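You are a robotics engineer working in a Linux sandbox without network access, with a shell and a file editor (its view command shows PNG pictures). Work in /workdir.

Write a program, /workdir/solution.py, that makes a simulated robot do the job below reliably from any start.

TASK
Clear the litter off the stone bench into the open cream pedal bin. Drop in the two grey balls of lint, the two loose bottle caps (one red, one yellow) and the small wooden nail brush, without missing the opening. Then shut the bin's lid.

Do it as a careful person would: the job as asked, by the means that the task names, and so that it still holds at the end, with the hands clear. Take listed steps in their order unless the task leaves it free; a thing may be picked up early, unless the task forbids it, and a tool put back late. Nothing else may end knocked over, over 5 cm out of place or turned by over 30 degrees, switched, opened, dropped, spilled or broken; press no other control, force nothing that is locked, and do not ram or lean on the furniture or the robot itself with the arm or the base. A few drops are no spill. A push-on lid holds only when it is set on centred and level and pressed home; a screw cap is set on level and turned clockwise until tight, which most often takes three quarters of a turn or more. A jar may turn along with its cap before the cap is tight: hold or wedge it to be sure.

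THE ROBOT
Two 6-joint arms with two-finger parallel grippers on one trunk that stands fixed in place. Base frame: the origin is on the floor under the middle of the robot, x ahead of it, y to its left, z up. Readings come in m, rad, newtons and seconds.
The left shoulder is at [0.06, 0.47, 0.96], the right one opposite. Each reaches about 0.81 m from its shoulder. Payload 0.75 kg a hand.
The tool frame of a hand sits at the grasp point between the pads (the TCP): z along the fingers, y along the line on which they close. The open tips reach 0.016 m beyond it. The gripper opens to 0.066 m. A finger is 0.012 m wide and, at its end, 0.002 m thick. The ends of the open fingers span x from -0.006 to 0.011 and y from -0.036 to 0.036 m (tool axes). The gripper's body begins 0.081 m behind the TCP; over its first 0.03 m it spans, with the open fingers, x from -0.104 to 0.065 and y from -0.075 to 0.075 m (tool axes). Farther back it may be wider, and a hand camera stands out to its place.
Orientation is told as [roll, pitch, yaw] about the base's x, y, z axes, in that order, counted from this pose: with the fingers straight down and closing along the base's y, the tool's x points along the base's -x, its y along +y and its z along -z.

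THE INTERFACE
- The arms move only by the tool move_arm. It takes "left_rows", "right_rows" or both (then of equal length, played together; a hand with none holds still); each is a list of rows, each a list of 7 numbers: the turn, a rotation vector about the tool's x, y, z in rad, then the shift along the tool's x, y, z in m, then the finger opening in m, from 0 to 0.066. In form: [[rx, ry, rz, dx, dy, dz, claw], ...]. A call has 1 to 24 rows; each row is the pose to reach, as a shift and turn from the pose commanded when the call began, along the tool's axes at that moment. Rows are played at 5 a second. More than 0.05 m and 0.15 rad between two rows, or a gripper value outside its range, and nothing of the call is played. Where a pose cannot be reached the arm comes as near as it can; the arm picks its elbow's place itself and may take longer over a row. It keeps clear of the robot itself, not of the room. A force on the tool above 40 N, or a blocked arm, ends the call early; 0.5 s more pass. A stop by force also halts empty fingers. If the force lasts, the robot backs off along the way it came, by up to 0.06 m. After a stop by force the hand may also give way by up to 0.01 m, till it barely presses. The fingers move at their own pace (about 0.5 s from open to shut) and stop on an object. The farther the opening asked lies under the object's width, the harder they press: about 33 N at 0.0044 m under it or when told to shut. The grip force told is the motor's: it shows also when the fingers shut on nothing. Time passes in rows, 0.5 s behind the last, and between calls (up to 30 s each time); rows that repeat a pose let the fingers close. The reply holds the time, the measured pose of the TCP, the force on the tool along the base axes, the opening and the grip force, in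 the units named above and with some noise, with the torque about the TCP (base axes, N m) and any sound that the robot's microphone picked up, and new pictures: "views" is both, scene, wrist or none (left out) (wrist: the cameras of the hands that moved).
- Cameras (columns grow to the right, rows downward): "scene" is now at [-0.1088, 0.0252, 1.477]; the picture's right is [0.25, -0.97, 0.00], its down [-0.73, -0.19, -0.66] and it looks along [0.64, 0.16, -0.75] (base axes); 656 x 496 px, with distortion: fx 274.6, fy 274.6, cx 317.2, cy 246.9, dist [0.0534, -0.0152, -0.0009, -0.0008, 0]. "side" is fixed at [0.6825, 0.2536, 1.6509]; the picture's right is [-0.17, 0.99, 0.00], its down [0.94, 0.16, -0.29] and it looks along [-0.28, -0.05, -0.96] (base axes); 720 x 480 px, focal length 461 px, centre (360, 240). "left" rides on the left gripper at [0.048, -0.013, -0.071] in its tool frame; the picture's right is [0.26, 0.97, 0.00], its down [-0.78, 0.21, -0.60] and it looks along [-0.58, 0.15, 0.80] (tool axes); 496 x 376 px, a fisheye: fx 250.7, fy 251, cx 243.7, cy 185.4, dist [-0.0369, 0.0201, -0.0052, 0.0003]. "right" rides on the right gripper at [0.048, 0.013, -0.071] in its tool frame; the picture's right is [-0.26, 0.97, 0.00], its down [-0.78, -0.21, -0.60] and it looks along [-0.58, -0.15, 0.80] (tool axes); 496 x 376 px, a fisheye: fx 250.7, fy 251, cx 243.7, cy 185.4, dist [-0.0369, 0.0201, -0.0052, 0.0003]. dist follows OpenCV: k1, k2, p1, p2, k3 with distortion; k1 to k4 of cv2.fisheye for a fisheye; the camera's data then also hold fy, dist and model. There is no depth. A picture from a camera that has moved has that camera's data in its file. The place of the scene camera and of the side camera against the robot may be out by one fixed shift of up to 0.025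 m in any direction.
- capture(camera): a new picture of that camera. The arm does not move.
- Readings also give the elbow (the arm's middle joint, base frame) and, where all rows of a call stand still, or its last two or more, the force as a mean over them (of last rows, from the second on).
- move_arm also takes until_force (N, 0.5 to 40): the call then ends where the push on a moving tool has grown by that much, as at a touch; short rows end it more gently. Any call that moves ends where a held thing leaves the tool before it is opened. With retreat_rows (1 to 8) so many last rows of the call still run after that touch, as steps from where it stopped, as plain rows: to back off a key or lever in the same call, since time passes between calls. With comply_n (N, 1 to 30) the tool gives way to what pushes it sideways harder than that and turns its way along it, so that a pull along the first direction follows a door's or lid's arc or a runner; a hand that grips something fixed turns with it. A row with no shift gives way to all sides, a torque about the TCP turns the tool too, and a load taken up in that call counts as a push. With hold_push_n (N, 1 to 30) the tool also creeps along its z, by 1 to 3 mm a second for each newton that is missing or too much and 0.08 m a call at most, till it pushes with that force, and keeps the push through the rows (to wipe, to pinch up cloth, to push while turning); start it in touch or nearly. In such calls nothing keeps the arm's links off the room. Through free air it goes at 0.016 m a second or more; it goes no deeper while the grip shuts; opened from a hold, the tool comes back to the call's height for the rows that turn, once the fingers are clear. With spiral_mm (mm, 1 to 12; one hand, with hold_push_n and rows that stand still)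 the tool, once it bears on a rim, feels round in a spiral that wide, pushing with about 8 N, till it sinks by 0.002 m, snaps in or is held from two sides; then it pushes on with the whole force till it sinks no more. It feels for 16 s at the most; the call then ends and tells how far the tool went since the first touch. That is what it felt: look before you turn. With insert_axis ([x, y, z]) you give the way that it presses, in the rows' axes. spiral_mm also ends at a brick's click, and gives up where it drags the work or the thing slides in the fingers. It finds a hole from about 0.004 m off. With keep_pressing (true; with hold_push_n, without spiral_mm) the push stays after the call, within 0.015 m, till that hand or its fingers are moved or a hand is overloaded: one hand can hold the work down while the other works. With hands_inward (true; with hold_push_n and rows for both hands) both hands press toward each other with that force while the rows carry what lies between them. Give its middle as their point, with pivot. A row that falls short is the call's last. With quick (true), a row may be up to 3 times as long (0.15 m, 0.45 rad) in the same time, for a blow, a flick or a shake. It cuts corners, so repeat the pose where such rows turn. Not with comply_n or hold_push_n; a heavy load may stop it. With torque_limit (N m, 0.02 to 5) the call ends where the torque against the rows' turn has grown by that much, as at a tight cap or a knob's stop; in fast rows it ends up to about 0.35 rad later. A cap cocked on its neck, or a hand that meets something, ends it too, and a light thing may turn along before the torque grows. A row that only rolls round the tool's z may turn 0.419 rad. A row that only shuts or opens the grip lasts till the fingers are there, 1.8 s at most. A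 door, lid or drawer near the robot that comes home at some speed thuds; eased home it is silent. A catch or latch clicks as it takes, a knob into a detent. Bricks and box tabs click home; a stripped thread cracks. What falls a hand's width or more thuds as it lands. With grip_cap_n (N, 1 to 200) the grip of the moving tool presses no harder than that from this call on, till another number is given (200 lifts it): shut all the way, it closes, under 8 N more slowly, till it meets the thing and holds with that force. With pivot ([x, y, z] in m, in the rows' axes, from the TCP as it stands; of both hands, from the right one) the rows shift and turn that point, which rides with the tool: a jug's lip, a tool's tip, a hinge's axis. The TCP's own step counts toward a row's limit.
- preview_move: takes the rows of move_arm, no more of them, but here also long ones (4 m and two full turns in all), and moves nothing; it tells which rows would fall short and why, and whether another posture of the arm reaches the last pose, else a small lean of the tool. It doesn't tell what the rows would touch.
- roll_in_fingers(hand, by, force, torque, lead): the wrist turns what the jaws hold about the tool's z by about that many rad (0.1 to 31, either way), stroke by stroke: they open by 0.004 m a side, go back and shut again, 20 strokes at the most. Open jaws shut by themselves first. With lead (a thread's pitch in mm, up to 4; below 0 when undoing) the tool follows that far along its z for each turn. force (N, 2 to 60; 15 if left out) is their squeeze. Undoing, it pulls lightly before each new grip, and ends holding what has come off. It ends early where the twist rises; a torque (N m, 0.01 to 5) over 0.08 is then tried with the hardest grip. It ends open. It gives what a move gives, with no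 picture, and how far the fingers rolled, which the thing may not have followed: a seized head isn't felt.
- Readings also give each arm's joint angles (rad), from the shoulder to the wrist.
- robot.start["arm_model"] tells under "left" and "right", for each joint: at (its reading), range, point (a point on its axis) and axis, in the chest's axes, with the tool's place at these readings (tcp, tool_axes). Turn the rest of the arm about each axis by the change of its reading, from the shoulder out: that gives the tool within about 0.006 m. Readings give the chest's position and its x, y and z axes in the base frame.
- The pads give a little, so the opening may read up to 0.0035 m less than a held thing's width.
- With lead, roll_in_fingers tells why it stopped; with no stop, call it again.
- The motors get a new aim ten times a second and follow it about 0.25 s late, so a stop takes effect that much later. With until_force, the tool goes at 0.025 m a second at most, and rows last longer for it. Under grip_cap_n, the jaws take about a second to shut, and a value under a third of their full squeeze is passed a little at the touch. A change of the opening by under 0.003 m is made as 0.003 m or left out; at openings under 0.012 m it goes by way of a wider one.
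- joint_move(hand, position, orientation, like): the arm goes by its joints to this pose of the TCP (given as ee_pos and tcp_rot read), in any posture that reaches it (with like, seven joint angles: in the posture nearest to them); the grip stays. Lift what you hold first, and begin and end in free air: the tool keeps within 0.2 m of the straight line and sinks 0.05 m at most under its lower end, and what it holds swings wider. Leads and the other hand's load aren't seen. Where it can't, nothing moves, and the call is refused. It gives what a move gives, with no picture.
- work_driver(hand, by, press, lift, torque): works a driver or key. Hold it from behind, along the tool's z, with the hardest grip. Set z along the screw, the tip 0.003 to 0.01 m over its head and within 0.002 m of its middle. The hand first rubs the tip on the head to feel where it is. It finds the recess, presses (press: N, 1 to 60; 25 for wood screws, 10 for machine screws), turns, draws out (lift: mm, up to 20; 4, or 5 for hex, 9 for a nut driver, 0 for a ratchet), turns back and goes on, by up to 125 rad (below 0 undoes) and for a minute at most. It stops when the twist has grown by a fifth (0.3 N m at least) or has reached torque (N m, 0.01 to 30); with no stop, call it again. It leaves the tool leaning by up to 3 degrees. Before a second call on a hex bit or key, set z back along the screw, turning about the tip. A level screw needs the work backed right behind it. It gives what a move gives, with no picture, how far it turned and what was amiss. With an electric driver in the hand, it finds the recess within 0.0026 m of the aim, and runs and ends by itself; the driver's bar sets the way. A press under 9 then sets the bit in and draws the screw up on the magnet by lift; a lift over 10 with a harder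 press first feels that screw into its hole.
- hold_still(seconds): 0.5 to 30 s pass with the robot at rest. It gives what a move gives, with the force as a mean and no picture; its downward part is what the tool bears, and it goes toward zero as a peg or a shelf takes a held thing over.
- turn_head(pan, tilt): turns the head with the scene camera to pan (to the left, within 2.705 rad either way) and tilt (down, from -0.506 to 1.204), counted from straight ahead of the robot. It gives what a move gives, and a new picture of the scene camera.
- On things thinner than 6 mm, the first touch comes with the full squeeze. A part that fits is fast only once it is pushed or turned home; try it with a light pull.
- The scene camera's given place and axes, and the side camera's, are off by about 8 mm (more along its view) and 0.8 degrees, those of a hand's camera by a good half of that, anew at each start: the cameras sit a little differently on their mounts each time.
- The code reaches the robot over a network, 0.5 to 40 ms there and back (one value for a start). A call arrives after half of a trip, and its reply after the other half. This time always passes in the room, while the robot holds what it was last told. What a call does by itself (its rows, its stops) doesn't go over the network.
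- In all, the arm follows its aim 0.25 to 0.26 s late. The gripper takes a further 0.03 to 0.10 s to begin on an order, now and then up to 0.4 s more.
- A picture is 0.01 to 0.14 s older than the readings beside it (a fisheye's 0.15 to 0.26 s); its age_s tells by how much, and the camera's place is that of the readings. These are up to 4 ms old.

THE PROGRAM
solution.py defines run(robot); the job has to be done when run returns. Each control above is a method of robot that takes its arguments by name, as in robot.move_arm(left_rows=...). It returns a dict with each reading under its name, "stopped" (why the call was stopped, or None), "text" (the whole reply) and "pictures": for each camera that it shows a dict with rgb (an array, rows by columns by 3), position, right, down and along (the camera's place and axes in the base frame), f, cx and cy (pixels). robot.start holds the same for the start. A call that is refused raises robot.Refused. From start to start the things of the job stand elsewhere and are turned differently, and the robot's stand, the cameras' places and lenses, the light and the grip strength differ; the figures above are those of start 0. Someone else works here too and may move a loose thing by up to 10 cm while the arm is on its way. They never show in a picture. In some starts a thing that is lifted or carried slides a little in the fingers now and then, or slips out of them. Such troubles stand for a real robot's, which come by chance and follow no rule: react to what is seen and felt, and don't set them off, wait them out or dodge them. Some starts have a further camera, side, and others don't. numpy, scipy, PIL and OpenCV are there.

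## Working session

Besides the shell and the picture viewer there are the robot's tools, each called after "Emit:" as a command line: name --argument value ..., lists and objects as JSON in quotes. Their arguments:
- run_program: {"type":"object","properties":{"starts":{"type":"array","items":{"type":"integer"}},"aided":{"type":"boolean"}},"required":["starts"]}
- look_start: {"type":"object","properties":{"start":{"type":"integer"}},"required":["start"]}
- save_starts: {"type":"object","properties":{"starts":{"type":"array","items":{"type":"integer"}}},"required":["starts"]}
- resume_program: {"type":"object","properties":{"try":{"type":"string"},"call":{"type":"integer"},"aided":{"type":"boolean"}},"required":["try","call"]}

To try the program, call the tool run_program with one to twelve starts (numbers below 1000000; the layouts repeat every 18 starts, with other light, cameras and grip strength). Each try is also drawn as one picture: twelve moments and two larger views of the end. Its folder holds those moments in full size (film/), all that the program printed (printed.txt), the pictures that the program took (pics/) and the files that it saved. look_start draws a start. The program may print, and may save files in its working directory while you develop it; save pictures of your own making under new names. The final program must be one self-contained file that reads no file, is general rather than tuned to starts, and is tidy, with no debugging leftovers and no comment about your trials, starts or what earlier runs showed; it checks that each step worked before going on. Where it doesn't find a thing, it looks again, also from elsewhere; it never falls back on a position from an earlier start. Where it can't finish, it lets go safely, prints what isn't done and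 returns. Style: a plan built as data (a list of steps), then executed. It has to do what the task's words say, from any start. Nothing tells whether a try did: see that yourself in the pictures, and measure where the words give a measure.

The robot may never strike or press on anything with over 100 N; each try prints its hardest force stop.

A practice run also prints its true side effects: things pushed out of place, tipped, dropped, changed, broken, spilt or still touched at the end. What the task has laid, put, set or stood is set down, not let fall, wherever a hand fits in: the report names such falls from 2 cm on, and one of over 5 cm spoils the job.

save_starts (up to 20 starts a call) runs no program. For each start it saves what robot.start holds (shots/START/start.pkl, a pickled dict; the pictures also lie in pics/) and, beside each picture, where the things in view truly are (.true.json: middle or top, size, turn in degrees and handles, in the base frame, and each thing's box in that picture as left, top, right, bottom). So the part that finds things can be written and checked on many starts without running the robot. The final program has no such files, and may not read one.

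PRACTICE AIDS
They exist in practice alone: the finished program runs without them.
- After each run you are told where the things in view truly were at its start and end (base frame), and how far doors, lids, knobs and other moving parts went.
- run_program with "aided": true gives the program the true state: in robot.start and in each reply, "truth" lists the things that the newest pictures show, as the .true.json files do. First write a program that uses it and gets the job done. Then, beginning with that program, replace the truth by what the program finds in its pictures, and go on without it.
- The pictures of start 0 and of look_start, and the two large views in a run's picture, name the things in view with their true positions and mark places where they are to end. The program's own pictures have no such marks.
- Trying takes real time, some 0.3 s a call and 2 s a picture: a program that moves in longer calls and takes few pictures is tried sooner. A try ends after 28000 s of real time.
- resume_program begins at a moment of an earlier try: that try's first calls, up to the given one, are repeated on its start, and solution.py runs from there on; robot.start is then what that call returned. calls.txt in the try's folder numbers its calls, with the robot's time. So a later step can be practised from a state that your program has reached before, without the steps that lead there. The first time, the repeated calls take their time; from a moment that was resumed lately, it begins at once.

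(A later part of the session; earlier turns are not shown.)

```bash
cd /workdir && cat dev/sol.py
```

```text
"""Clear the litter off the stone bench into the pedal bin, then shut the bin's lid.

The left hand does the work and finds everything with its own camera. The camera's
mount is measured against the fingertips; the bench's level and the hand's true lean
are measured from the way the stone's grain shifts between pictures.
Lengths are in m and angles in rad, in the base frame unless said otherwise.
"""
from collections import namedtuple

import cv2
import numpy as np
from scipy import ndimage, optimize
from scipy.spatial.transform import Rotation

# ---------------------------------------------------------------------- the job

# length, width: the usual footprint; layer: the heights between which the colour shows;
# squeeze: the grip force in N; held: the least opening that tells of a thing in the fingers.
Kind = namedtuple("Kind", "name colour length width layer squeeze held")
LINT = Kind("ball of lint", "grey", 0.034, 0.028, (0.008, 0.011), 12, 0.0012)
RED_CAP = Kind("red cap", "red", 0.036, 0.036, (0.0, 0.028), 25, 0.015)
YELLOW_CAP = Kind("yellow cap", "yellow", 0.050, 0.050, (0.0, 0.036), 25, 0.015)
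BRUSH = Kind("nail brush", "wood", 0.095, 0.036, (0.016, 0.032), 30, 0.012)
KINDS = (LINT, RED_CAP, YELLOW_CAP, BRUSH)

PLAN = [
    ("park_right_hand",),
    ("survey_bench",),
    ("locate_bin",),
    ("throw_away", LINT),
    ("throw_away", LINT),
    ("throw_away", RED_CAP),
    ("throw_away", YELLOW_CAP),
    ("throw_away", BRUSH),
    ("check_bench",),
    ("shut_lid",),
    ("withdraw",),
]

# -------------------------------------------------------------------- the robot

UP = np.array([0.0, 0.0, 1.0])
FINGERS_DOWN = np.diag([-1.0, 1.0, -1.0])
OPEN = 0.066
TIP_CORNERS = np.array([[0.006, -0.033, 0.016], [0.006, 0.033, 0.016]])  # tool frame
PARKING = np.array([0.30, -0.35, 1.05])
# Search patterns over the left arm's reach: TCP place and yaw.
LOOKOUTS = [((0.36, 0.42, 1.06), 0.0), ((0.43, 0.49, 1.05), 0.0), ((0.51, 0.43, 1.03), 0.0),
            ((0.53, 0.56, 1.03), 0.0)]
SPARE_LOOKOUTS = [((0.40, 0.60, 1.06), 0.5), ((0.38, 0.70, 1.06), 0.0), ((0.60, 0.48, 1.02), 0.0),
                  ((0.36, 0.32, 1.06), 0.0)]
BIN_LOOKOUTS = [((0.38, 0.25, 1.03), 0.0), ((0.48, 0.20, 1.03), 0.0), ((0.34, 0.08, 1.03), 0.0)]
STANDOFFS = (0.12, 0.08, 0.045)  # the stops on the way down to a grasp
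CARRY_HEIGHT = 0.09              # of the TCP over the bench
RELEASE_HEIGHT = 0.09            # of the TCP over the bin's rim
BIN_RADIUS = 0.125               # the usual size; the true one is measured


class Trouble(Exception):
    """A step cannot be finished."""


# --------------------------------------------------------------------- geometry

def turn(vector):
    return Rotation.from_rotvec(vector).as_matrix()


def unit(v):
    return v / np.linalg.norm(v, axis=-1, keepdims=True)


def heading(angle):
    return np.array([np.cos(angle), np.sin(angle), 0.0])


def at_height(place, z):
    return np.array([place[0], place[1], z])


def apart(a, b):
    """The level distance between two places."""
    return float(np.hypot(a[0] - b[0], a[1] - b[1]))


def half_turn_near(angle, near):
    """The angle, give or take half turns, that lies nearest to another."""
    return near + (angle - near + np.pi / 2) % np.pi - np.pi / 2


def tool_axes(roll, pitch, yaw):
    return Rotation.from_euler("xyz", [roll, pitch, yaw]).as_matrix() @ FINGERS_DOWN


def tip_depth(axes, opening):
    """How far the lowest corner of the fingertips lies below the TCP."""
    return -0.016 * axes[2, 2] + 0.006 * abs(axes[2, 0]) + (opening / 2 + 0.002) * abs(axes[2, 1])


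def grid(centre, half, z, cell=0.001):
    """A square of points on a level plane; columns run along x and rows along y."""
    steps = np.arange(-round(half / cell), round(half / cell) + 1) * cell
    x, y = np.meshgrid(centre[0] + steps, centre[1] + steps)
    return np.dstack([x, y, np.full_like(x, z)])


def cut_level(axes, place, bearings, z):
    """Where a camera's lines of sight meet the plane at height z, as x and y."""
    rays = bearings @ axes.T
    return place[:2] + rays[:, :2] * ((z - place[2]) / np.minimum(rays[:, 2], -1e-3))[:, None]


# --------------------------------------------------------------------- pictures

def disc(radius):
    return cv2.getStructuringElement(cv2.MORPH_ELLIPSE, (2 * radius + 1, 2 * radius + 1))


def grow(mask, radius):
    return cv2.dilate(mask.astype(np.uint8), disc(radius)) > 0


def shrink(mask, radius):
    return cv2.erode(mask.astype(np.uint8), disc(radius), borderValue=0) > 0


def despeckle(mask, radius):
    return grow(shrink(mask, radius), radius)


def largest(mask):
    count, labels, stats, _ = cv2.connectedComponentsWithStats(mask.astype(np.uint8), connectivity=4)
    return labels == 1 + np.argmax(stats[1:, 4]) if count > 1 else np.zeros(mask.shape, bool)


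def outlines(mask):
    found = cv2.findContours(mask.astype(np.uint8), cv2.RETR_EXTERNAL, cv2.CHAIN_APPROX_NONE)[0]
    return [outline[:, 0] for outline in found]


def log_colour(rgb):
    """Per pixel: warmth (red over blue), greenness and lightness, as logarithms."""
    r, g, b = np.moveaxis(np.log(cv2.GaussianBlur(rgb.astype(np.float32), (0, 0), 1.3) + 8), -1, 0)
    return np.dstack([r - b, g - (r + b) / 2, (r + g + b) / 3])


class View:
    """A picture from the hand's fisheye, whose pose can be corrected about the TCP."""

    def __init__(self, picture, tcp, tool):
        self.rgb = np.asarray(picture["rgb"])
        self.colour = log_colour(self.rgb)
        self.lens = np.array([[picture["f"], 0, picture["cx"]],
                              [0, picture["fy"], picture["cy"]], [0, 0, 1]], float)
        self.dist = np.asarray(picture["dist"], float)
        given = np.column_stack([picture["right"], picture["down"], picture["along"]])
        self.read_axes = Rotation.from_matrix(given).as_matrix()
        self.lever = np.asarray(picture["position"], float) - tcp
        self.tcp, self.tool = tcp, tool
        self.clear = self.stone = None
        self.correct(np.zeros(3), np.zeros(3))

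    def posed(self, twist, shift):
        rotation = turn(twist)
        return rotation @ self.read_axes, self.tcp + shift + rotation @ self.lever

    def correct(self, twist, shift):
        self.twist, self.shift = twist, shift
        self.axes, self.place = self.posed(twist, shift)

    def pixels(self, points):
        x, y, z = np.moveaxis((points - self.place) @ self.axes, -1, 0)
        radius = np.maximum(np.hypot(x, y), 1e-9)
        angle = np.minimum(np.arctan2(radius, z), 1.5)
        scale = angle * np.polyval([*self.dist[::-1], 1.0], angle ** 2) / radius
        return np.stack([x * scale, y * scale], -1) * np.diag(self.lens)[:2] + self.lens[:2, 2]

    def tool_pixels(self, points):
        """The pixels of points given in the tool frame."""
        return self.pixels(self.tcp + self.shift + points @ (turn(self.twist) @ self.tool).T)

    def bearings(self, pixels):
        pixels = np.asarray(pixels, float).reshape(-1, 1, 2)
        xy = cv2.fisheye.undistortPoints(pixels, self.lens, self.dist)[:, 0]
        return unit(np.column_stack([xy, np.ones(len(xy))]))

    def on_level(self, pixels, z):
        return cut_level(self.axes, self.place, self.bearings(pixels), z)

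    def sample(self, image, points):
        """An image of this view, read off at a grid of points in the room."""
        uv = self.pixels(points).astype(np.float32)
        return cv2.remap(image.astype(np.float32), uv[..., 0], uv[..., 1], cv2.INTER_LINEAR)

    def steep(self, points, slant):
        """Which points lie no farther off than so many times the camera's height over them."""
        offset = points - self.place
        return np.linalg.norm(offset, axis=-1) < -slant * offset[..., 2]

    def dark(self):
        lightness = self.colour[..., 2]
        return lightness < np.percentile(lightness[self.clear], 85) - 1.15


# ----------------------------------------------- the camera against the fingers

def sharp_corner(mask, outward, zoom):
    """The corner of a shape that points outward, from the two edges that meet in it."""
    outline = max(outlines(mask), key=len).astype(float)
    apex = np.argmax(outline @ outward)
    normals, offsets = [], []
    for way in (1, -1):
        edge = outline[(apex + way * np.arange(3 * zoom, 13 * zoom)) % len(outline)]
        normals.append(np.linalg.svd(edge - edge.mean(0))[2][1])
        offsets.append(normals[-1] @ edge.mean(0))
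    crossing = np.linalg.lstsq(np.array(normals), offsets, rcond=None)[0]
    return crossing if np.linalg.norm(crossing - outline[apex]) < 4 * zoom else outline[apex]


def measure_mount(views):
    """The camera's offset from its given place (tool frame) and the pixels that the open
    fingers leave clear, or None. The fingers are what stays dark in all the views."""
    view, zoom = views[-1], 4
    lightest = np.max([v.rgb.max(2) for v in views], 0).astype(np.float32)
    tips, levels = [], []
    for expected, outward in zip(view.tool_pixels(TIP_CORNERS), ([1, -0.6], [-0.4, -1])):
        u, v = np.round(expected).astype(int) - 55
        patch = cv2.resize(lightest[v:v + 120, u:u + 110], None, fx=zoom, fy=zoom,
                           interpolation=cv2.INTER_CUBIC)
        patch = cv2.GaussianBlur(patch, (0, 0), 2)
        levels.append(np.percentile(patch, [3, 60]).mean())
        finger = largest(patch < levels[-1])
        tips.append((sharp_corner(finger, outward, zoom) + 0.5) / zoom - 0.5 + (u, v))
    rays = view.bearings(tips) @ view.read_axes.T @ view.tool
    ranges = np.linalg.lstsq(np.column_stack([-rays[0], rays[1]]),
                             TIP_CORNERS[1] - TIP_CORNERS[0], rcond=None)[0]
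    places = TIP_CORNERS - rays * ranges[:, None]
    offset = places.mean(0) - view.lever @ view.tool
    if np.linalg.norm(places[0] - places[1]) > 0.003 or np.linalg.norm(offset) > 0.035:
        return None
    window = largest(despeckle(lightest > 0.9 * np.mean(levels), 2))
    return offset, shrink(ndimage.binary_fill_holes(window), 3)


# -------------------------------------------------------------------- the bench

def stone_colour(views, clear):
    """The commonest colour around the gaudy things, which lie on the bench, or None."""
    samples = []
    for view in views:
        gaudy = despeckle(clear & (view.colour[..., 0] > 0.55) & (view.colour[..., 2] > 4.2), 3)
        samples.append(view.colour[clear & grow(gaudy, 26) & ~grow(gaudy, 8)])
    samples = np.concatenate(samples)
    if len(samples) < 1500:
        return None
    counts, warmth, green = np.histogram2d(samples[:, 0], samples[:, 1], 60, ((-0.6, 0.6), (-0.15, 0.15)))
    i, j = np.unravel_index(np.argmax(ndimage.gaussian_filter(counts, 1.5)), counts.shape)
    near = (abs(samples[:, 0] - warmth[i:i + 2].mean()) < 0.06) & (abs(samples[:, 1] - green[j:j + 2].mean()) < 0.02)
    return np.median(samples[near], 0) if near.any() else None


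def stone_mask(view):
    warmth, green, lightness = np.moveaxis(view.colour, -1, 0)
    alike = view.clear & (abs(warmth) < 0.2) & (abs(green) < 0.022) & (lightness > -0.6)
    return shrink(grow(largest(despeckle(alike, 3)), 2), 2)


def bench_area(view, points):
    """Which points of a level grid lie within the bench's outline, as far as it is seen."""
    stone = (view.sample(view.stone, points) > 0.5) & view.steep(points, 3.2)
    area = np.zeros(stone.shape, np.uint8)
    if stone.any():
        cv2.fillConvexPoly(area, cv2.convexHull(np.concatenate(outlines(stone))), 1)
    return area > 0


def grain(view, points):
    """The stone's fine pattern on a level grid, and where it is to be had."""
    valid = (view.sample(shrink(view.stone, 3), points) > 0.99) & view.steep(points, 2.2)
    weight = valid.astype(np.float32)
    grey = view.sample(np.log(view.rgb.mean(2) + 8), points) * weight

    def smooth(sigma):
        return cv2.GaussianBlur(grey, (0, 0), sigma) / np.maximum(cv2.GaussianBlur(weight, (0, 0), sigma), 1e-3)

    return (smooth(1) - smooth(5)) * weight, valid


def match_grain(first, second, z, search):
    """Lines of sight of two views to the same spots of the stone, sought within search mm."""
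    points = grid((first.place + second.place) / 2 + 0.08 * first.axes[:, 2], 0.18, z)
    (a, a_valid), (b, b_valid) = grain(first, points), grain(second, points)
    half, wide = 16, 16 + search
    usable = cv2.blur((a_valid & b_valid).astype(np.float32), (2 * half + 1, 2 * half + 1)) > 0.85

    def peak(s):
        return (s[0] - s[2]) / (2 * (s[0] - 2 * s[1] + s[2]) - 1e-9)

    here, there = [], []
    for i in range(wide, len(a) - wide, 14):
        for j in range(wide, len(a) - wide, 14):
            if not usable[i, j]:
                continue
            score = cv2.matchTemplate(b[i - wide:i + wide + 1, j - wide:j + wide + 1],
                                      a[i - half:i + half + 1, j - half:j + half + 1], cv2.TM_CCOEFF_NORMED)
            _, best, _, (u, v) = cv2.minMaxLoc(score)
            if best > 0.5 and 0 < min(u, v) and max(u, v) < 2 * search:
                shift = np.array([u - search + peak(score[v, u - 1:u + 2]),
                                  v - search + peak(score[v - 1:v + 2, u]), 0.0])
                here.append(points[i, j])
                there.append(points[i, j] + shift / 1000)
    if len(here) < 10:
        return None
    here, there = np.array(here), np.array(there)
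    agree = cv2.estimateAffine2D(np.float32(here[:, :2] * 1000), np.float32(there[:, :2] * 1000),
                                 ransacReprojThreshold=2.5)[1].ravel() > 0
    if agree.sum() < 10:
        return None
    return unit((here[agree] - first.place) @ first.axes), unit((there[agree] - second.place) @ second.axes)


def fit_level(views, z, twist, doubt, search):
    """Fit the bench's height and the views' true poses to the grain. The height z and the
    hand's twist are expected within doubt (m, rad). Gives the height, or None."""
    pairs = [(i, j, match_grain(views[i], views[j], z, search))
             for j in range(len(views)) for i in range(max(0, j - 2), j)]
    pairs = [pair for pair in pairs if pair[2] is not None]
    if not pairs:
        return None

    def misfit(x):
        own = x[4:].reshape(-1, 6)
        poses = [view.posed(x[1:4] + o[:3], o[3:]) for view, o in zip(views, own)]
        gaps = np.concatenate([cut_level(*poses[i], a, x[0]) - cut_level(*poses[j], b, x[0])
                               for i, j, (a, b) in pairs]).ravel() / 0.0006
        return np.concatenate([[(x[0] - z) / doubt[0]], (x[1:4] - twist) / doubt[1],
                               own[:, :3].ravel() / 0.008, own[:, 3:].ravel() / 0.0012,
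                               np.sign(gaps) * np.sqrt(2 * np.log1p(gaps ** 2 / 2))])

    start = np.concatenate([[z], twist, np.zeros(6 * len(views))])
    x = optimize.least_squares(misfit, start, x_scale=0.003, max_nfev=30).x
    for view, own in zip(views, x[4:].reshape(-1, 6)):
        view.correct(x[1:4] + own[:3], own[3:])
< truncated lines 345-654 >
...E_LOOKOUTS:
            if lookout:
                self.hover(*lookout)
                self.note_litter(self.look(), self.bench_z)
            spots = [spot for spot in self.spots if spot.kind is kind]
            if spots:
                return min(spots, key=lambda spot: (not spot.whole, apart(spot.place, self.bin.centre)))
        return None

    # ---- getting ready

    def park_right_hand(self):
        right = Arm(self.robot, "right")
        for place in (at_height(right.place, PARKING[2]), PARKING):
            if not right.go(place, FINGERS_DOWN, 0.04):
                raise Trouble("the right hand could not be moved out of the way")

    def survey_bench(self):
        raw = [self.snapshot()]
        for count, lookout in enumerate(LOOKOUTS + SPARE_LOOKOUTS, 1):
            self.hover(*lookout)
            raw.append(self.snapshot())
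            mount = measure_mount(raw) if count >= len(LOOKOUTS) else None
            self.stone = stone_colour(raw, mount[1]) if mount else None
            if self.stone is not None:
                break
        else:
            raise Trouble("the bench or the fingertips cannot be made out")
        self.mount, self.clear = mount
        self.views = [self.adopt(view) for view in raw]
        views = self.views[1:]
        for guess in min(view.tcp[2] for view in views) - np.array([0.18, 0.24, 0.12, 0.30]):
            z = fit_level(views, guess, self.twist, (0.05, 0.08), 22)
            z = z and fit_level(views, z, self.twist, (0.05, 0.08), 6)
            if z:
                break
        else:
            raise Trouble("the bench's height cannot be measured")
        self.bench_z = z
        self.twist = np.median([view.twist for view in views], 0)
        self.views[0].correct(self.twist, np.zeros(3))
        points = grid(views[0].place, 0.5, z, 0.005)
        self.bench_points = points[shrink(np.any([bench_area(view, points) for view in views], 0), 7)]
        for view in views:
            self.note_litter(view, z)
        print(f"bench at height {z:.3f} with: " + ", ".join(spot.kind.name for spot in self.spots))

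    def look_into_bin(self, centre, height):
        """Look down on the bin with the TCP at that height; the opening shows above the fingertips."""
        place = at_height(centre + np.array([-0.01, 0.02, 0.0]), height)
        self.travel(place, tool_axes(0.0, 0.15, 0.0), 0.02)
        return self.look()

    def sight_bin(self):
        """The rough middle of the bin's opening, judged by its usual size."""
        z = self.bench_z - 0.3
        for source in self.views + BIN_LOOKOUTS:
            if not isinstance(source, View):
                self.hover(*source)
                source = self.look()
            opening = find_opening(source, z, (0.08, 0.18))
            if opening:
                yield source.place + (opening[0] - source.place) * BIN_RADIUS / opening[1]

    def locate_bin(self):
        for rough in self.sight_bin():
            if self.arm.upright(rough + RELEASE_HEIGHT * UP, 0.0) is None:
                continue
            views = [self.look_into_bin(rough, self.bench_z + height) for height in (0.19, 0.05)]
            openings = [find_opening(view, rough[2], (0.09, 0.16)) for view in views]
            if not all(openings):
                continue
            # The opening's apparent size from two heights gives its true size and height.
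            high, low = (radius / (view.place[2] - rough[2]) for view, (_, radius) in zip(views, openings))
            radius = (views[0].place[2] - views[1].place[2]) * high * low / (low - high)
            centre = views[1].place + (openings[1][0] - views[1].place) * radius / openings[1][1]
            if 0.7 < radius / BIN_RADIUS < 1.4:
                self.bin = find_lid(self.views + views, centre, radius)
            if self.bin:
                print(f"bin's rim at {centre.round(3)}, radius {radius:.3f}, hinge towards "
                      f"{np.degrees(self.bin.hinge_way):.0f} degrees, lid at {np.degrees(self.bin.lid_angle):.0f}")
                return
        raise Trouble("the open bin was not found")

    # ---- one piece of litter

    def grasp_pose(self, spot, yaw):
        """The true pose for taking a spot, with the fingertips just over the bench."""
        axes = self.arm.upright(spot.place + 0.022 * UP, yaw, STANDOFFS[0], 0.016, level_jaws=2.5)
        if axes is None:
            raise Trouble(f"the {spot.kind.name} is out of reach")
        middle = spot.place + np.mean(spot.kind.layer) * UP
        z = spot.place[2] + tip_depth(axes, OPEN) + (0.0025 if spot.kind is LINT else 0.005)
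        # The thing's middle lies on the tool's axis, between the pads.
        return middle + axes[:, 2] * (z - middle[2]) / axes[2, 2], axes

    def as_read(self, view, place, axes):
        """The readings at which the hand will truly have that pose."""
        return place - view.shift, turn(view.twist).T @ axes

    def close_in(self, spot):
        """Come down on a spot in stages, looking at each. Gives the last view, the spot as
        it shows there and the yaw for it, or None if the thing is no longer to be seen."""
        views, stage, yaw = [], 0, None
        for _ in range(12):
            others = [other for other in self.spots if apart(other.place, spot.place) > 0.02]
            if yaw is None:
                yaw = free_yaw(spot, others, self.arm.bearing(spot.place))
            elif spot.kind is BRUSH:
                yaw = half_turn_near(spot.yaw, yaw)
            place, axes = self.grasp_pose(spot, yaw)
            place = place - STANDOFFS[stage] * axes[:, 2]
            if views:
                place, axes = self.as_read(views[-1], place, axes)
            else:
                axes = turn(self.twist).T @ axes
                self.rise()
                self.travel(place + 0.015 * UP - 0.01 * axes[:, 2], axes, 0.03)
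            self.travel(place, axes, 0.005)
            views = views[-2:] + [self.look()]
            z = fit_level(views, self.bench_z, self.twist, (0.004, 0.02), 10) or self.bench_z
            shown = [new for new in self.note_litter(views[-1], z) if new.kind is spot.kind]
            new = min(shown, key=lambda s: apart(s.place, spot.place), default=None)
            if new is None and stage == 0:
                self.spots = others
                return None
            moved = apart(new.place, spot.place) if new else np.inf
            turned = new and spot.kind is BRUSH and abs(half_turn_near(new.yaw, yaw) - yaw) > 0.15
            spot = new or spot
            if moved > (0.03, 0.015, 0.015)[stage]:
                views, stage, yaw = [], 0, None
            elif stage < len(STANDOFFS) - 1:
                stage += 1
            elif moved < 0.005 and not turned:
                return views[-1], spot, yaw
            else:
                stage -= 1
        return None

    def holding(self, kind):
        return self.arm.width > kind.held

    def between_fingers(self, view, mask):
        """The share of the space between the fingertips that a mask covers."""
        x, y = np.meshgrid(np.linspace(-0.004, 0.008, 7), np.linspace(-0.02, 0.02, 21))
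        u, v = np.round(view.tool_pixels(np.column_stack([x.ravel(), y.ravel(), np.full(x.size, 0.006)]))).astype(int).T
        return mask[v, u].mean()

    def pick_up(self, spot):
        """Take a spot in the fingers and lift it; False leaves the hand open and empty."""
        kind, arm = spot.kind, self.arm
        sight = self.close_in(spot)
        if sight is None:
            return False
        view, spot, yaw = sight
        place, axes = self.as_read(view, *self.grasp_pose(spot, yaw))
        for _ in range(3):
            if not arm.step(place, axes, 0.008, until_force=10) or arm.place[2] < place[2] + 0.002:
                break
        view = self.look()
        print(f"{kind.name} at {spot.place.round(3)}, reached within {((arm.place - place) * 1000).round(1)} mm")
        if arm.place[2] > place[2] + 0.012 or self.between_fingers(view, colour_masks(view)[kind.colour]) < 0.1:
            print(f"the {kind.name} is not between the fingers")
            return False
        # With leaning jaws the lower fingertip rises as they close; the hand follows it down.
        sink = tip_depth(axes, OPEN) - tip_depth(axes, min(spot.width + 0.008, OPEN))
        if sink > 0.002:
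            arm.opening = spot.width + 0.008
            arm.step(arm.place - sink * UP, axes, sink / 3)
        arm.grip(0.0, grip_cap_n=kind.squeeze)
        if self.holding(kind):
            self.spots = [other for other in self.spots if apart(other.place, spot.place) > 0.02]
            self.carry(kind, at_height(arm.place - 0.02 * axes[:, 2], self.bench_z + CARRY_HEIGHT + 0.01), axes, 0.025)
        if not self.holding(kind):
            print(f"the {kind.name} is not in the fingers")
            arm.grip(OPEN)
            return False
        return True

    def carry(self, kind, place, axes, within):
        """Move a held thing; False if it has left the fingers."""
        for _ in range(3):
            arrived = self.arm.go(place, axes, within, pace=0.025)
            if not arrived:
                self.arm.grip(0.0)
            if not self.holding(kind):
                return False
            if arrived:
                return True
        raise Trouble(f"the arm was stopped while it carried the {kind.name}")

    def drop_in_bin(self, kind):
        """Carry the held thing over the opening and let it go; False if it fell elsewhere."""
        arm, height = self.arm, self.bench_z + CARRY_HEIGHT
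        # The jaws point at the lid, so that the hand's long side passes along it.
        axes = tool_axes(0.0, 0.0, half_turn_near(self.bin.hinge_way + np.pi / 2, 0.0))
        aim = -0.01 * heading(self.bin.hinge_way)
        brink = min(self.bench_points, key=lambda point: apart(point, self.bin.centre))
        held = (self.carry(kind, at_height(brink, height), axes, 0.04)
                and self.carry(kind, at_height(self.bin.centre + aim, height), axes, 0.03))
        if held:
            self.confirm_opening()
            held = self.carry(kind, self.bin.centre + aim + RELEASE_HEIGHT * UP, axes, 0.025)
        over_opening = apart(arm.place, self.bin.centre) < 0.6 * self.bin.radius
        arm.grip(OPEN)
        if held:
            for _ in range(3):
                view = self.look()
                if self.between_fingers(view, ~view.dark()) < 0.15:
                    break
                arm.grip(0.02)
                arm.grip(OPEN)
            else:
                raise Trouble(f"the {kind.name} does not come off the fingers")
        else:
            print(f"the {kind.name} slipped out at {arm.place.round(3)}")
        self.rise()
        return over_opening

    def confirm_opening(self):
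        """Make sure that the opening is below the hand, and follow it if it was moved."""
        for _ in range(2):
            opening = find_opening(self.look(), self.bin.centre[2], (0.85 * self.bin.radius, 1.15 * self.bin.radius))
            if opening:
                if apart(opening[0], self.bin.centre) > 0.03:
                    self.bin = self.bin._replace(centre=opening[0])
                return
            self.arm.go(self.arm.place + np.array([-0.03, 0.0, 0.04]), self.arm.axes, 0.03, pace=0.02)
        raise Trouble("the bin's opening is not below the hand")

    def throw_away(self, kind):
        for _ in range(7):
            spot = self.search(kind)
            if spot is None:
                break
            if self.pick_up(spot) and self.drop_in_bin(kind):
                print(f"the {kind.name} is in the bin")
                return
        self.missing.append(kind)

    def check_bench(self):
        """Look the bench over once more and throw away what is still there."""
        self.spots = []
        for lookout in LOOKOUTS:
            self.hover(*lookout)
            self.note_litter(self.look(), self.bench_z)
        for kind in [spot.kind for spot in self.spots if spot.whole]:
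            if kind in self.missing:
                self.missing.remove(kind)
            self.throw_away(kind)

    # ---- the lid

    def shut_lid(self):
        """Reach behind the lid and push it over until it falls shut, then look at it."""
        arm, bin_ = self.arm, self.bin
        yaw = half_turn_near(bin_.hinge_way + np.pi / 2, 0.0)
        for along, last in ((1.75, 60), (1.55, 40), (1.4, 25)):
            arc = [bin_.on_lid(angle, along * bin_.radius)
                   for angle in np.linspace(bin_.lid_angle + np.radians(20), np.radians(last), 5)]
            above = at_height(arc[0], bin_.centre[2] + 2 * bin_.radius + 0.12)
            self.rise()
            arm.grip(0.0, grip_cap_n=10)
            self.travel(above, arm.upright(above, yaw, spare=0.05), 0.025)
            self.travel(arc[0], arm.upright(arc[0], yaw, spare=0.05))
            for place in arc[1:]:
                if not arm.step(place, arm.upright(place, yaw, spare=0.05), 0.012):
                    break
            self.rise()
            arm.grip(OPEN)
            view = self.look_into_bin(bin_.centre, self.bench_z + 0.1)
            if dark_share(view, bin_.centre, bin_.radius) < 0.05 and lid_match([view], bin_._replace(lid_angle=0.0)) > 0.3:
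                print("the lid is shut")
                return
        raise Trouble("the lid does not shut")

    def withdraw(self):
        self.hover(*LOOKOUTS[0])

    def let_go(self):
        """After trouble: set down on the bench what the hand still holds, and draw back."""
        arm = self.arm
        if arm.opening < OPEN and arm.width > LINT.held and self.bench_points is not None:
            def room(point):
                gap = min([0.1] + [apart(point, spot.place) for spot in self.spots])
                return gap - 0.1 * apart(point, arm.shoulder)

            free = max(self.bench_points, key=room)
            axes = arm.upright(free, 0.0, STANDOFFS[0])
            self.rise()
            self.travel(free + STANDOFFS[0] * UP, axes)
            arm.step(free + (tip_depth(axes, OPEN) + 0.006) * UP, axes, 0.008, until_force=10)
        arm.grip(OPEN)
        self.rise()


def describe(step):
    return " ".join([step[0].replace("_", " ")] + [f"the {kind.name}" for kind in step[1:]])


def run(robot):
    job = Job(robot)
    undone = []
    for number, step in enumerate(PLAN):
        try:
            getattr(job, step[0])(*step[1:])
        except (Trouble, robot.Refused) as trouble:
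            print(f"cannot {describe(step)}: {trouble}")
            undone = [describe(later) for later in PLAN[number:]]
            try:
                job.let_go()
            except (Trouble, robot.Refused) as more:
                print(f"cannot draw back: {more}")
            break
    undone = [describe(("throw_away", kind)) for kind in job.missing] + undone
    print("not done: " + "; ".join(undone) if undone else "all done")
```

```bash
cd /workdir && cat dev/offline.py && ls runs && cat dev/t5.py
```

```text
import sys,pickle,glob,time; sys.path.insert(0,'/workdir'); sys.path.insert(0,'/workdir/dev')
from sol import *
np.set_printoptions(suppress=True,linewidth=160)
for f in sorted(glob.glob('runs/006_*/log.pkl')):
    L=pickle.load(open(f,'rb'))
    class Rb: start=L[0][1]
    job=Job(Rb)
    raw=[View(r['pictures']['left'],np.array(st['left_ee_pos']),tool_axes(*st['left_tcp_rot'])) for tag,r,st in L]
    job.mount,job.clear=measure_mount(raw[:4]); job.stone=stone_colour(raw[:4],job.clear)
    vs=[job.adopt(v) for v in raw]
    t=time.time()
    z=fit_level(vs[1:4],0.84,job.twist,(0.05,0.08),22); z=fit_level(vs[1:4],z,job.twist,(0.05,0.08),6)
    job.twist=np.median([v.twist for v in vs[1:4]],0)
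    print(f,'z',round(z,4),np.degrees(job.twist).round(1),job.stone.round(3),round(time.time()-t,1))
    for v in vs[:1]+vs[4:]: v.correct(job.twist,np.zeros(3))
    def err(s,T):
        nm={'ball of lint':'ball of lint','nail brush':'nail brush'}.get(s.kind.name,'lid')
        c=[t for t in T if t['name']==nm]
        if not c: return f'{s.kind.colour}?'
        t=min(c,key=lambda t:apart(t['centre'],s.place))
        y=f" yaw{np.degrees(half_turn_near(s.yaw-np.radians(t['yaw']),0)):.0f}" if s.kind is BRUSH else ''
        return f"{s.kind.colour}{'' if s.whole else '~'}{((s.place-t['centre'])[:2]*1000).round().astype(int)}{s.length*1000:.0f}x{s.width*1000:.0f}{y}"
    for k in (1,2,3): print('   ',' '.join(err(s,L[k][1]['truth']) for s in find_litter(vs[k],z)))
    for k in range(7,22,3):
        zz=fit_level(vs[k:k+3],z,job.twist,(0.004,0.02),10)
        print('   pick z',zz and round(zz,4),np.degrees(vs[k+2].twist).round(1),' '.join(err(s,L[k+2][1]['truth']) for s in find_litter(vs[k+2],zz or z)))
    t=time.time()
    O=[find_opening(v,0.545,(0.08,0.18)) for v in vs[:7]]
    print('   bin',[None if o is None else (o[0][:2].round(3).tolist(),round(float(o[1]),3)) for o in O],round(time.time()-t,1))
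    b=[t for t in L[0][1]['truth'] if t['name']=='pedal bin'][0]['centre']
    t=time.time();B=find_lid(vs[:6],O[5][0],0.125);print('   lid',b,B and (np.degrees(B.hinge_way).round(),np.degrees(B.lid_angle).round(),lid_match(vs[:6],B).round(2)),round(time.time()-t,1))
002_start0
003_start13
006_start11
006_start14
006_start22
006_start34
006_start47
006_start5
import sys,pickle,glob,time; sys.path.insert(0,'/workdir'); sys.path.insert(0,'/workdir/dev')
from v3 import *
np.set_printoptions(suppress=True,linewidth=160)
def load(f):
    L=pickle.load(open(f,'rb'))
    L=[x for x in L if 'left' in x[1]['pictures']]
    vs=[View(r['pictures']['left'],st['left_ee_pos']) for tag,r,st in L]
    sh,miss,blind,tips=calibrate(vs[:4],tool_axes(L[3][2]['left_tcp_rot']))
    for v,(tag,r,st) in zip(vs,L):
        v.tag=tag;v.Rt=tool_axes(st['left_tcp_rot']);v.truth=r['truth']
        v.read_place=v.read_place+v.Rt@sh; v.correct(np.zeros(3),np.zeros(3)); prepare(v,blind)
    return vs,sh
def solve(vs,pairs,z0,anchors=None,sz=0.05):
    n=len(vs)
    def un(x): return x[:3],x[3],x[4:].reshape(n,6)
    def res(x):
        w,z,own=un(x)
        P=[v.posed(w+o[:3],o[3:]) for v,o in zip(vs,own)]
        r=[w/0.08,[(z-z0)/sz],own[:,:3].ravel()/0.015,own[:,3:].ravel()/0.002]
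        for i,j,(a,b) in pairs:
            d=(hit(*P[i],a,z)-hit(*P[j],b,z)).ravel()/0.0006
            r.append(np.sign(d)*np.sqrt(2*np.log1p(d*d/2)))
        return np.concatenate(r)
    x=np.r_[np.zeros(3),z0,np.array([np.r_[v.twist,v.shift] for v in vs]).ravel()]
    s=optimize.least_squares(res,x,x_scale=np.r_[[0.01]*3,0.002,np.tile([0.01]*3+[0.002]*3,n)],max_nfev=30)
    w,z,own=un(s.x)
    for v,o in zip(vs,own): v.correct(w+o[:3],o[3:])
    return z,np.sqrt(np.mean(s.fun[4+6*n:]**2))
if __name__=='__main__':
  for f in sorted(glob.glob('runs/006_*/log.pkl')):
    vs,sh=load(f); print(f,(sh*1000).round(1))
    vs=[v for v in vs if v.tag!='bin'][1:]
    z=0.85;t=time.time()
    idx=[(0,1),(1,2),(0,2)]+[(i,i+1) for i in range(3,len(vs)-1) if i%3!=2]+[(i,i+2) for i in range(3,len(vs),3)]+[(1,3),(2,6),(1,9),(2,12),(2,15),(3,6),(6,12),(9,12),(3,9),(12,15),(5,8),(11,14)]
    for reach in (22,6):
        pairs=[(i,j,match(vs[i],vs[j],z,reach)) for i,j in idx]
        z,rms=solve(vs,pairs,z)
    print([len(p[2][0]) for p in pairs],'z',round(z,4),'rms',round(rms,2),round(time.time()-t,1))
    for v in vs[:3]+vs[3::6]+vs[5::3]: print('  ',v.tag,v.tcp,np.degrees(v.twist).round(1),(v.shift*1000).round(1))
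    pickle.dump([(v.twist,v.shift) for v in vs]+[z],open(f.replace('log','ba'),'wb'))
```

```bash
cd /workdir && sed -n 340,660p dev/sol.py
```

```text
    start = np.concatenate([[z], twist, np.zeros(6 * len(views))])
    x = optimize.least_squares(misfit, start, x_scale=0.003, max_nfev=30).x
    for view, own in zip(views, x[4:].reshape(-1, 6)):
        view.correct(x[1:4] + own[:3], own[3:])
    return x[0]


# ------------------------------------------------------------------- the litter

# whole: nothing of its outline was hidden.
Spot = namedtuple("Spot", "kind place yaw length width whole")


def colour_masks(view):
    warmth, green, lightness = np.moveaxis(view.colour, -1, 0)
    warm = view.clear & (warmth > 0.27) & (lightness > -1.1)
    masks = {"red": warm & (green < -0.25 * warmth) & (warmth > 0.45),
             "yellow": warm & (green > 0.27 * warmth) & (warmth > 0.35),
             "wood": warm & (green > -0.12 * warmth) & (green < 0.27 * warmth),
             "grey": view.clear & (green < -0.038) & (warmth < 0.08) & (lightness > -0.9) & ~grow(warm, 3)}
    return {name: despeckle(mask, 2) for name, mask in masks.items()}


def fit_footprint(view, z, kind, outline, hidden):
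    """Fit an upright prism with rounded corners to the parts of an outline that are seen."""
    flat = view.on_level(outline, z)
    angles = np.linspace(0, 2 * np.pi, 36, endpoint=False)
    ways = np.column_stack([np.cos(angles), np.sin(angles)])
    extent = flat @ ways.T
    seen = ~hidden[extent.argmax(0)]
    nadir, height = view.place[:2], view.place[2] - z
    scales = [height / (height - level) for level in kind.layer]

    def misfit(x):
        length, width, corner = x[3], x[4], x[5] * min(x[3], x[4]) / 2
        shape = ((length / 2 - corner) * abs(np.cos(angles - x[2]))
                 + (width / 2 - corner) * abs(np.sin(angles - x[2])) + corner)
        model = ways @ nadir + np.max([s * (ways @ (x[:2] - nadir) + shape) for s in scales], 0)
        return np.concatenate([(model - extent.max(0))[seen] / 0.001,
                               [(length - kind.length) / 0.006, (width - kind.width) / 0.006, (x[5] - 0.8) / 0.3]])

    middle = nadir + ((flat.min(0) + flat.max(0)) / 2 - nadir) / np.mean(scales)
    axis = np.linalg.svd(flat - flat.mean(0), full_matrices=False)[2][0]
    start = [*middle, np.arctan2(axis[1], axis[0]), kind.length, kind.width, 0.8]
    x = optimize.least_squares(misfit, start, x_scale=[0.002, 0.002, 0.1, 0.002, 0.002, 0.2], max_nfev=40).x
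    yaw, length, width = (x[2], x[3], x[4]) if x[3] >= x[4] else (x[2] + np.pi / 2, x[4], x[3])
    return Spot(kind, at_height(x, z), yaw, length, width, not hidden.any()), seen.mean()


def find_litter(view, z):
    """All the litter that a view shows on the bench at height z."""
    cell = 0.002
    points = grid(view.place, 0.6, z, cell)
    bench = bench_area(view, points)
    near_bench = grow(bench, 6)
    rim = ~shrink(view.clear, 3)
    masks = colour_masks(view)
    spots = []
    for kind in KINDS:
        for outline in outlines(masks[kind.colour]):
            if not 24 < len(outline) < 900:
                continue
            middle = at_height(view.on_level(outline.mean(0), z)[0], z)
            if not view.steep(middle, 2.6):
                continue
            spot, share = fit_footprint(view, z, kind, outline, rim[outline[:, 1], outline[:, 0]])
            j, i = np.clip(np.round((spot.place - points[0, 0])[:2] / cell).astype(int), 0, len(bench) - 1)
            on_bench = (bench if kind is LINT else near_bench)[i, j]
            sized = 0.6 < spot.length / kind.length < 1.5 and 0.55 < spot.width / kind.width < 1.5
            if on_bench and sized and share > 0.5:
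                spots.append(spot)
    return spots


def free_yaw(target, others, near):
    """The yaw, near a given one, at which the fingers pass the other things by most."""
    yaws = near + np.radians(np.arange(-90, 91, 10))
    if target.kind is not LINT and target.length > 1.25 * target.width:
        return half_turn_near(target.yaw, near)

    def merit(yaw):
        fingers = target.place + np.outer([-0.056, -0.035, 0.035, 0.056], heading(yaw + np.pi / 2))
        gaps = [0.03]
        for other in others:
            spine = other.place + np.outer(np.linspace(-0.5, 0.5, 5) * (other.length - other.width), heading(other.yaw))
            gaps.append(np.linalg.norm(fingers[:, None] - spine, axis=2).min() - other.width / 2)
        return min(gaps) - 0.008 * abs(yaw - near)

    return max(yaws, key=merit)


# ---------------------------------------------------------------------- the bin

def find_opening(view, z, radii):
    """The centre and radius of a dark round opening, as if it lay at height z, or None."""
    dark = despeckle(view.dark() & view.clear, 1)
    edges = [outline for outline in outlines(dark) if len(outline) > 100]
    if not edges:
        return None
    edge = np.concatenate(edges)
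    edge = edge[shrink(view.clear, 3)[edge[:, 1], edge[:, 0]]][::2]
    if len(edge) < 40:
        return None
    flat = view.on_level(edge, z)
    slack = 0.008 * (view.place[2] - z)
    random = np.random.default_rng(0)

    def circle(points):
        x = np.linalg.lstsq(np.column_stack([2 * points, np.ones(len(points))]), (points ** 2).sum(1), rcond=None)[0]
        return x[:2], np.sqrt(max(x[2] + x[:2] @ x[:2], 0.0))

    def support(centre, radius):
        on_it = abs(np.linalg.norm(flat - centre, axis=1) - radius) < slack
        offsets = flat[on_it] - centre
        return on_it, len(np.unique(np.floor(np.arctan2(offsets[:, 1], offsets[:, 0]) / np.radians(6)))) / 60

    best, best_share = None, 0.4
    for first in random.integers(len(flat), size=500):
        centre, radius = circle(flat[(first + np.array([0, *random.integers(8, 150, 2)])) % len(flat)])
        if not radii[0] < radius < radii[1]:
            continue
        on_it, share = support(centre, radius)
        if share > 0.25:
            centre, radius = circle(flat[on_it])
            share = support(centre, radius)[1]
        if share > best_share and radii[0] < radius < radii[1] and dark_share(view, at_height(centre, z), radius) > 0.55:
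            best, best_share = (at_height(centre, z), radius), share
    return best


def dark_share(view, centre, radius):
    """How much of a level disc, as far as it is seen, looks dark."""
    points = grid(centre, radius, centre[2], radius / 15)
    inside = (np.linalg.norm(points - centre, axis=-1) < 0.9 * radius) & (view.sample(view.clear, points) > 0.5)
    return view.sample(view.dark(), points)[inside].mean() if inside.sum() > 100 else np.nan


class Bin(namedtuple("Bin", "centre radius hinge_way lid_angle")):
    """The middle of the rim, its radius, the way from there to the hinge, the lid's angle."""

    def on_lid(self, angle, along, across=0.0):
        """The point so far from the hinge, and so far along it, of the lid at that angle."""
        back = heading(self.hinge_way)
        return (self.centre + self.radius * back + np.multiply.outer(across, np.cross(UP, back))
                + np.multiply.outer(along, np.sin(angle) * UP - np.cos(angle) * back))


def lid_match(views, bin_):
    """How well a cream disc shows in the views where that bin's lid would be."""
    steps = np.linspace(-1.3, 1.3, 40)
    a, b = np.meshgrid(steps, steps)
    spread = np.hypot(a, b)
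    points = bin_.on_lid(bin_.lid_angle, (1 + a) * bin_.radius, b * bin_.radius)
    total = 0.0
    for view in views:
        warmth, green, lightness = np.moveaxis(view.colour, -1, 0)
        cream = view.sample((warmth > 0.06) & (green > -0.025) & (green < 0.1) & (lightness > -0.7), points)
        clear = view.sample(view.clear, points) > 0.5
        facing = abs(unit(view.place - points[20, 20]) @ unit(np.cross(points[0, 1] - points[0, 0], points[1, 0] - points[0, 0])))
        total += facing * ((2 * cream - 1) * clear)[spread < 1].mean()
    return total / len(views)


def find_lid(views, centre, radius):
    """The bin with its lid where the views show it standing open, or None."""
    def best(ways, angles):
        bins = [Bin(centre, radius, way, angle) for way in ways for angle in angles]
        return max(bins, key=lambda bin_: lid_match(views, bin_))

    rough = best(np.radians(np.arange(0, 360, 15)), np.radians([95]))
    fine = best(rough.hinge_way + np.radians(np.arange(-12, 13, 3)), np.radians(np.arange(82, 111, 4)))
    return fine if lid_match(views, fine) > 0.05 else None


# ---------------------------------------------------------------------- the arms

class Arm:
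    """Moves one hand to poses in the base frame, correcting by its readings."""

    def __init__(self, robot, side):
        self.robot, self.side = robot, side
        self.reply = robot.start
        self.opening = OPEN
        model = robot.start["arm_model"][side]
        shoulder, elbow, wrist = (np.array(model["point"][k]) for k in (1, 3, 5))
        self.shoulder = shoulder + robot.start["chest position"]
        self.stretch = np.linalg.norm(elbow - shoulder) + np.linalg.norm(wrist - elbow)
        self.hand_length = np.linalg.norm(model["tcp"] - wrist)

    @property
    def place(self):
        return np.array(self.reply[self.side + "_ee_pos"])

    @property
    def axes(self):
        return tool_axes(*self.reply[self.side + "_tcp_rot"])

    @property
    def width(self):
        return self.reply[self.side + "_width"]

    def bearing(self, place):
        return np.arctan2(place[1] - self.shoulder[1], place[0] - self.shoulder[0])

    def upright(self, place, yaw, standoff=0.0, spare=0.03, level_jaws=1.0):
        """Tool axes at this yaw that lean no more than it takes to reach the place, and
        the standoff behind it, with some stretch to spare. None if there are none."""
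        leans = np.radians(np.arange(-60, 61, 2))
        roll, pitch = (a.ravel() for a in np.meshgrid(leans, leans))
        axes = Rotation.from_euler("xyz", np.column_stack([roll, pitch, np.full_like(roll, yaw)])).as_matrix() @ FINGERS_DOWN
        needed = np.max([np.linalg.norm(place - (self.hand_length + back) * axes[:, :, 2] - self.shoulder, axis=1)
                         for back in (0.0, standoff)], 0)
        cost = np.where(needed < self.stretch - spare, (level_jaws * roll) ** 2 + pitch ** 2, np.inf)
        return axes[np.argmin(cost)] if np.isfinite(cost.min()) else None

    def play(self, rows, **options):
        self.reply = self.robot.move_arm(**{self.side + "_rows": rows}, **options)
        return not self.reply["stopped"]

    def step(self, place, axes, pace=0.035, **options):
        """One straight move by what is left to the pose; False if it was stopped."""
        shift = self.axes.T @ (place - self.place)
        twist = Rotation.from_matrix(self.axes.T @ axes).as_rotvec()
        count = int(max(np.linalg.norm(shift) / pace, np.linalg.norm(twist) / 0.12)) + 1
        rows = [[*(twist * k / count).tolist(), *(shift * k / count).tolist(), self.opening]
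                for k in range(1, min(count, 24) + 1)]
        return self.play(rows, **options)

    def go(self, place, axes, within=0.012, pace=0.035):
        """Move until the pose is reached that closely; False if a move was stopped."""
        for _ in range(4):
            if not self.step(place, axes, pace):
                return False
            askew = Rotation.from_matrix(self.axes.T @ axes).magnitude()
            if np.linalg.norm(place - self.place) < within and askew < 0.02 + 2 * within:
                break
        return True

    def grip(self, opening, **options):
        self.opening = opening
        self.play([[0, 0, 0, 0, 0, 0, opening]] * 3, **options)


# --------------------------------------------------------------------- the steps

class Job:
    def __init__(self, robot):
        self.robot = robot
        self.arm = Arm(robot, "left")
        self.mount = self.clear = self.stone = None
        self.twist = np.zeros(3)   # the hand's true turn from its reading
        self.bench_z = None
        self.bench_points = None
        self.spots = []            # the litter as last seen
        self.bin = None
        self.views = []            # the survey's pictures
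        self.missing = []          # litter that is not known to be in the bin

    # ---- moving and looking

    def travel(self, place, axes, within=0.012):
        """A move of the empty hand through free air."""
        if axes is None:
            raise Trouble("a place is out of reach")
        if not (self.arm.go(place, axes, within) or self.arm.go(place, axes, within, pace=0.015)):
            raise Trouble(f"the arm was stopped: {self.arm.reply['stopped']}")

    def rise(self):
        """Draw the hand up until it is over the bench and all that lies on it."""
        if self.bench_z is not None and self.arm.place[2] < self.bench_z + CARRY_HEIGHT:
            back = 0.03 * self.arm.axes[:, 2]
            self.travel(at_height(self.arm.place - back, self.bench_z + CARRY_HEIGHT + 0.02), self.arm.axes, 0.03)

    def hover(self, place, yaw):
        place = np.array(place)
        self.rise()
        self.travel(place, self.arm.upright(place, yaw), 0.02)

    def snapshot(self):
        picture = self.robot.capture(camera="left")["pictures"]["left"]
        return View(picture, self.arm.place, self.arm.axes)

    def adopt(self, view):
        """Give a view all that is known about the camera."""
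        view.lever = view.lever + view.tool @ self.mount
        view.correct(self.twist, np.zeros(3))
        view.colour = view.colour - self.stone.astype(np.float32)
        view.clear = self.clear
        view.stone = stone_mask(view)
        return view

    def look(self):
        return self.adopt(self.snapshot())

    def note_litter(self, view, z):
        """Bring the list of litter up to date with a view; gives what the view shows."""
        shown = [spot for spot in find_litter(view, z)
                 if np.linalg.norm(spot.place - self.arm.shoulder) < self.arm.stretch + self.arm.hand_length]
        plain = shrink(view.clear, 25)

        def same(a, b):
            return a.kind is b.kind and apart(a.place, b.place) < 0.03

        def outdated(old):
            in_sight = view.steep(old.place, 2.2) and view.sample(plain, old.place[None, None])[0, 0] > 0.5
            return in_sight or any(same(old, new) and (new.whole or not old.whole) for new in shown)

        kept = [old for old in self.spots if not outdated(old)]
        self.spots = kept + [new for new in shown if not any(same(new, old) for old in kept)]
        return shown

    def search(self, kind):
        """A spot of that kind: a known one, else one found by looking around; or None."""
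        for lookout in [None] + LOOKOUTS + SPARE_LOOKOUTS:
            if lookout:
                self.hover(*lookout)
                self.note_litter(self.look(), self.bench_z)
            spots = [spot for spot in self.spots if spot.kind is kind]
            if spots:
                return min(spots, key=lambda spot: (not spot.whole, apart(spot.place, self.bin.centre)))
        return None
```

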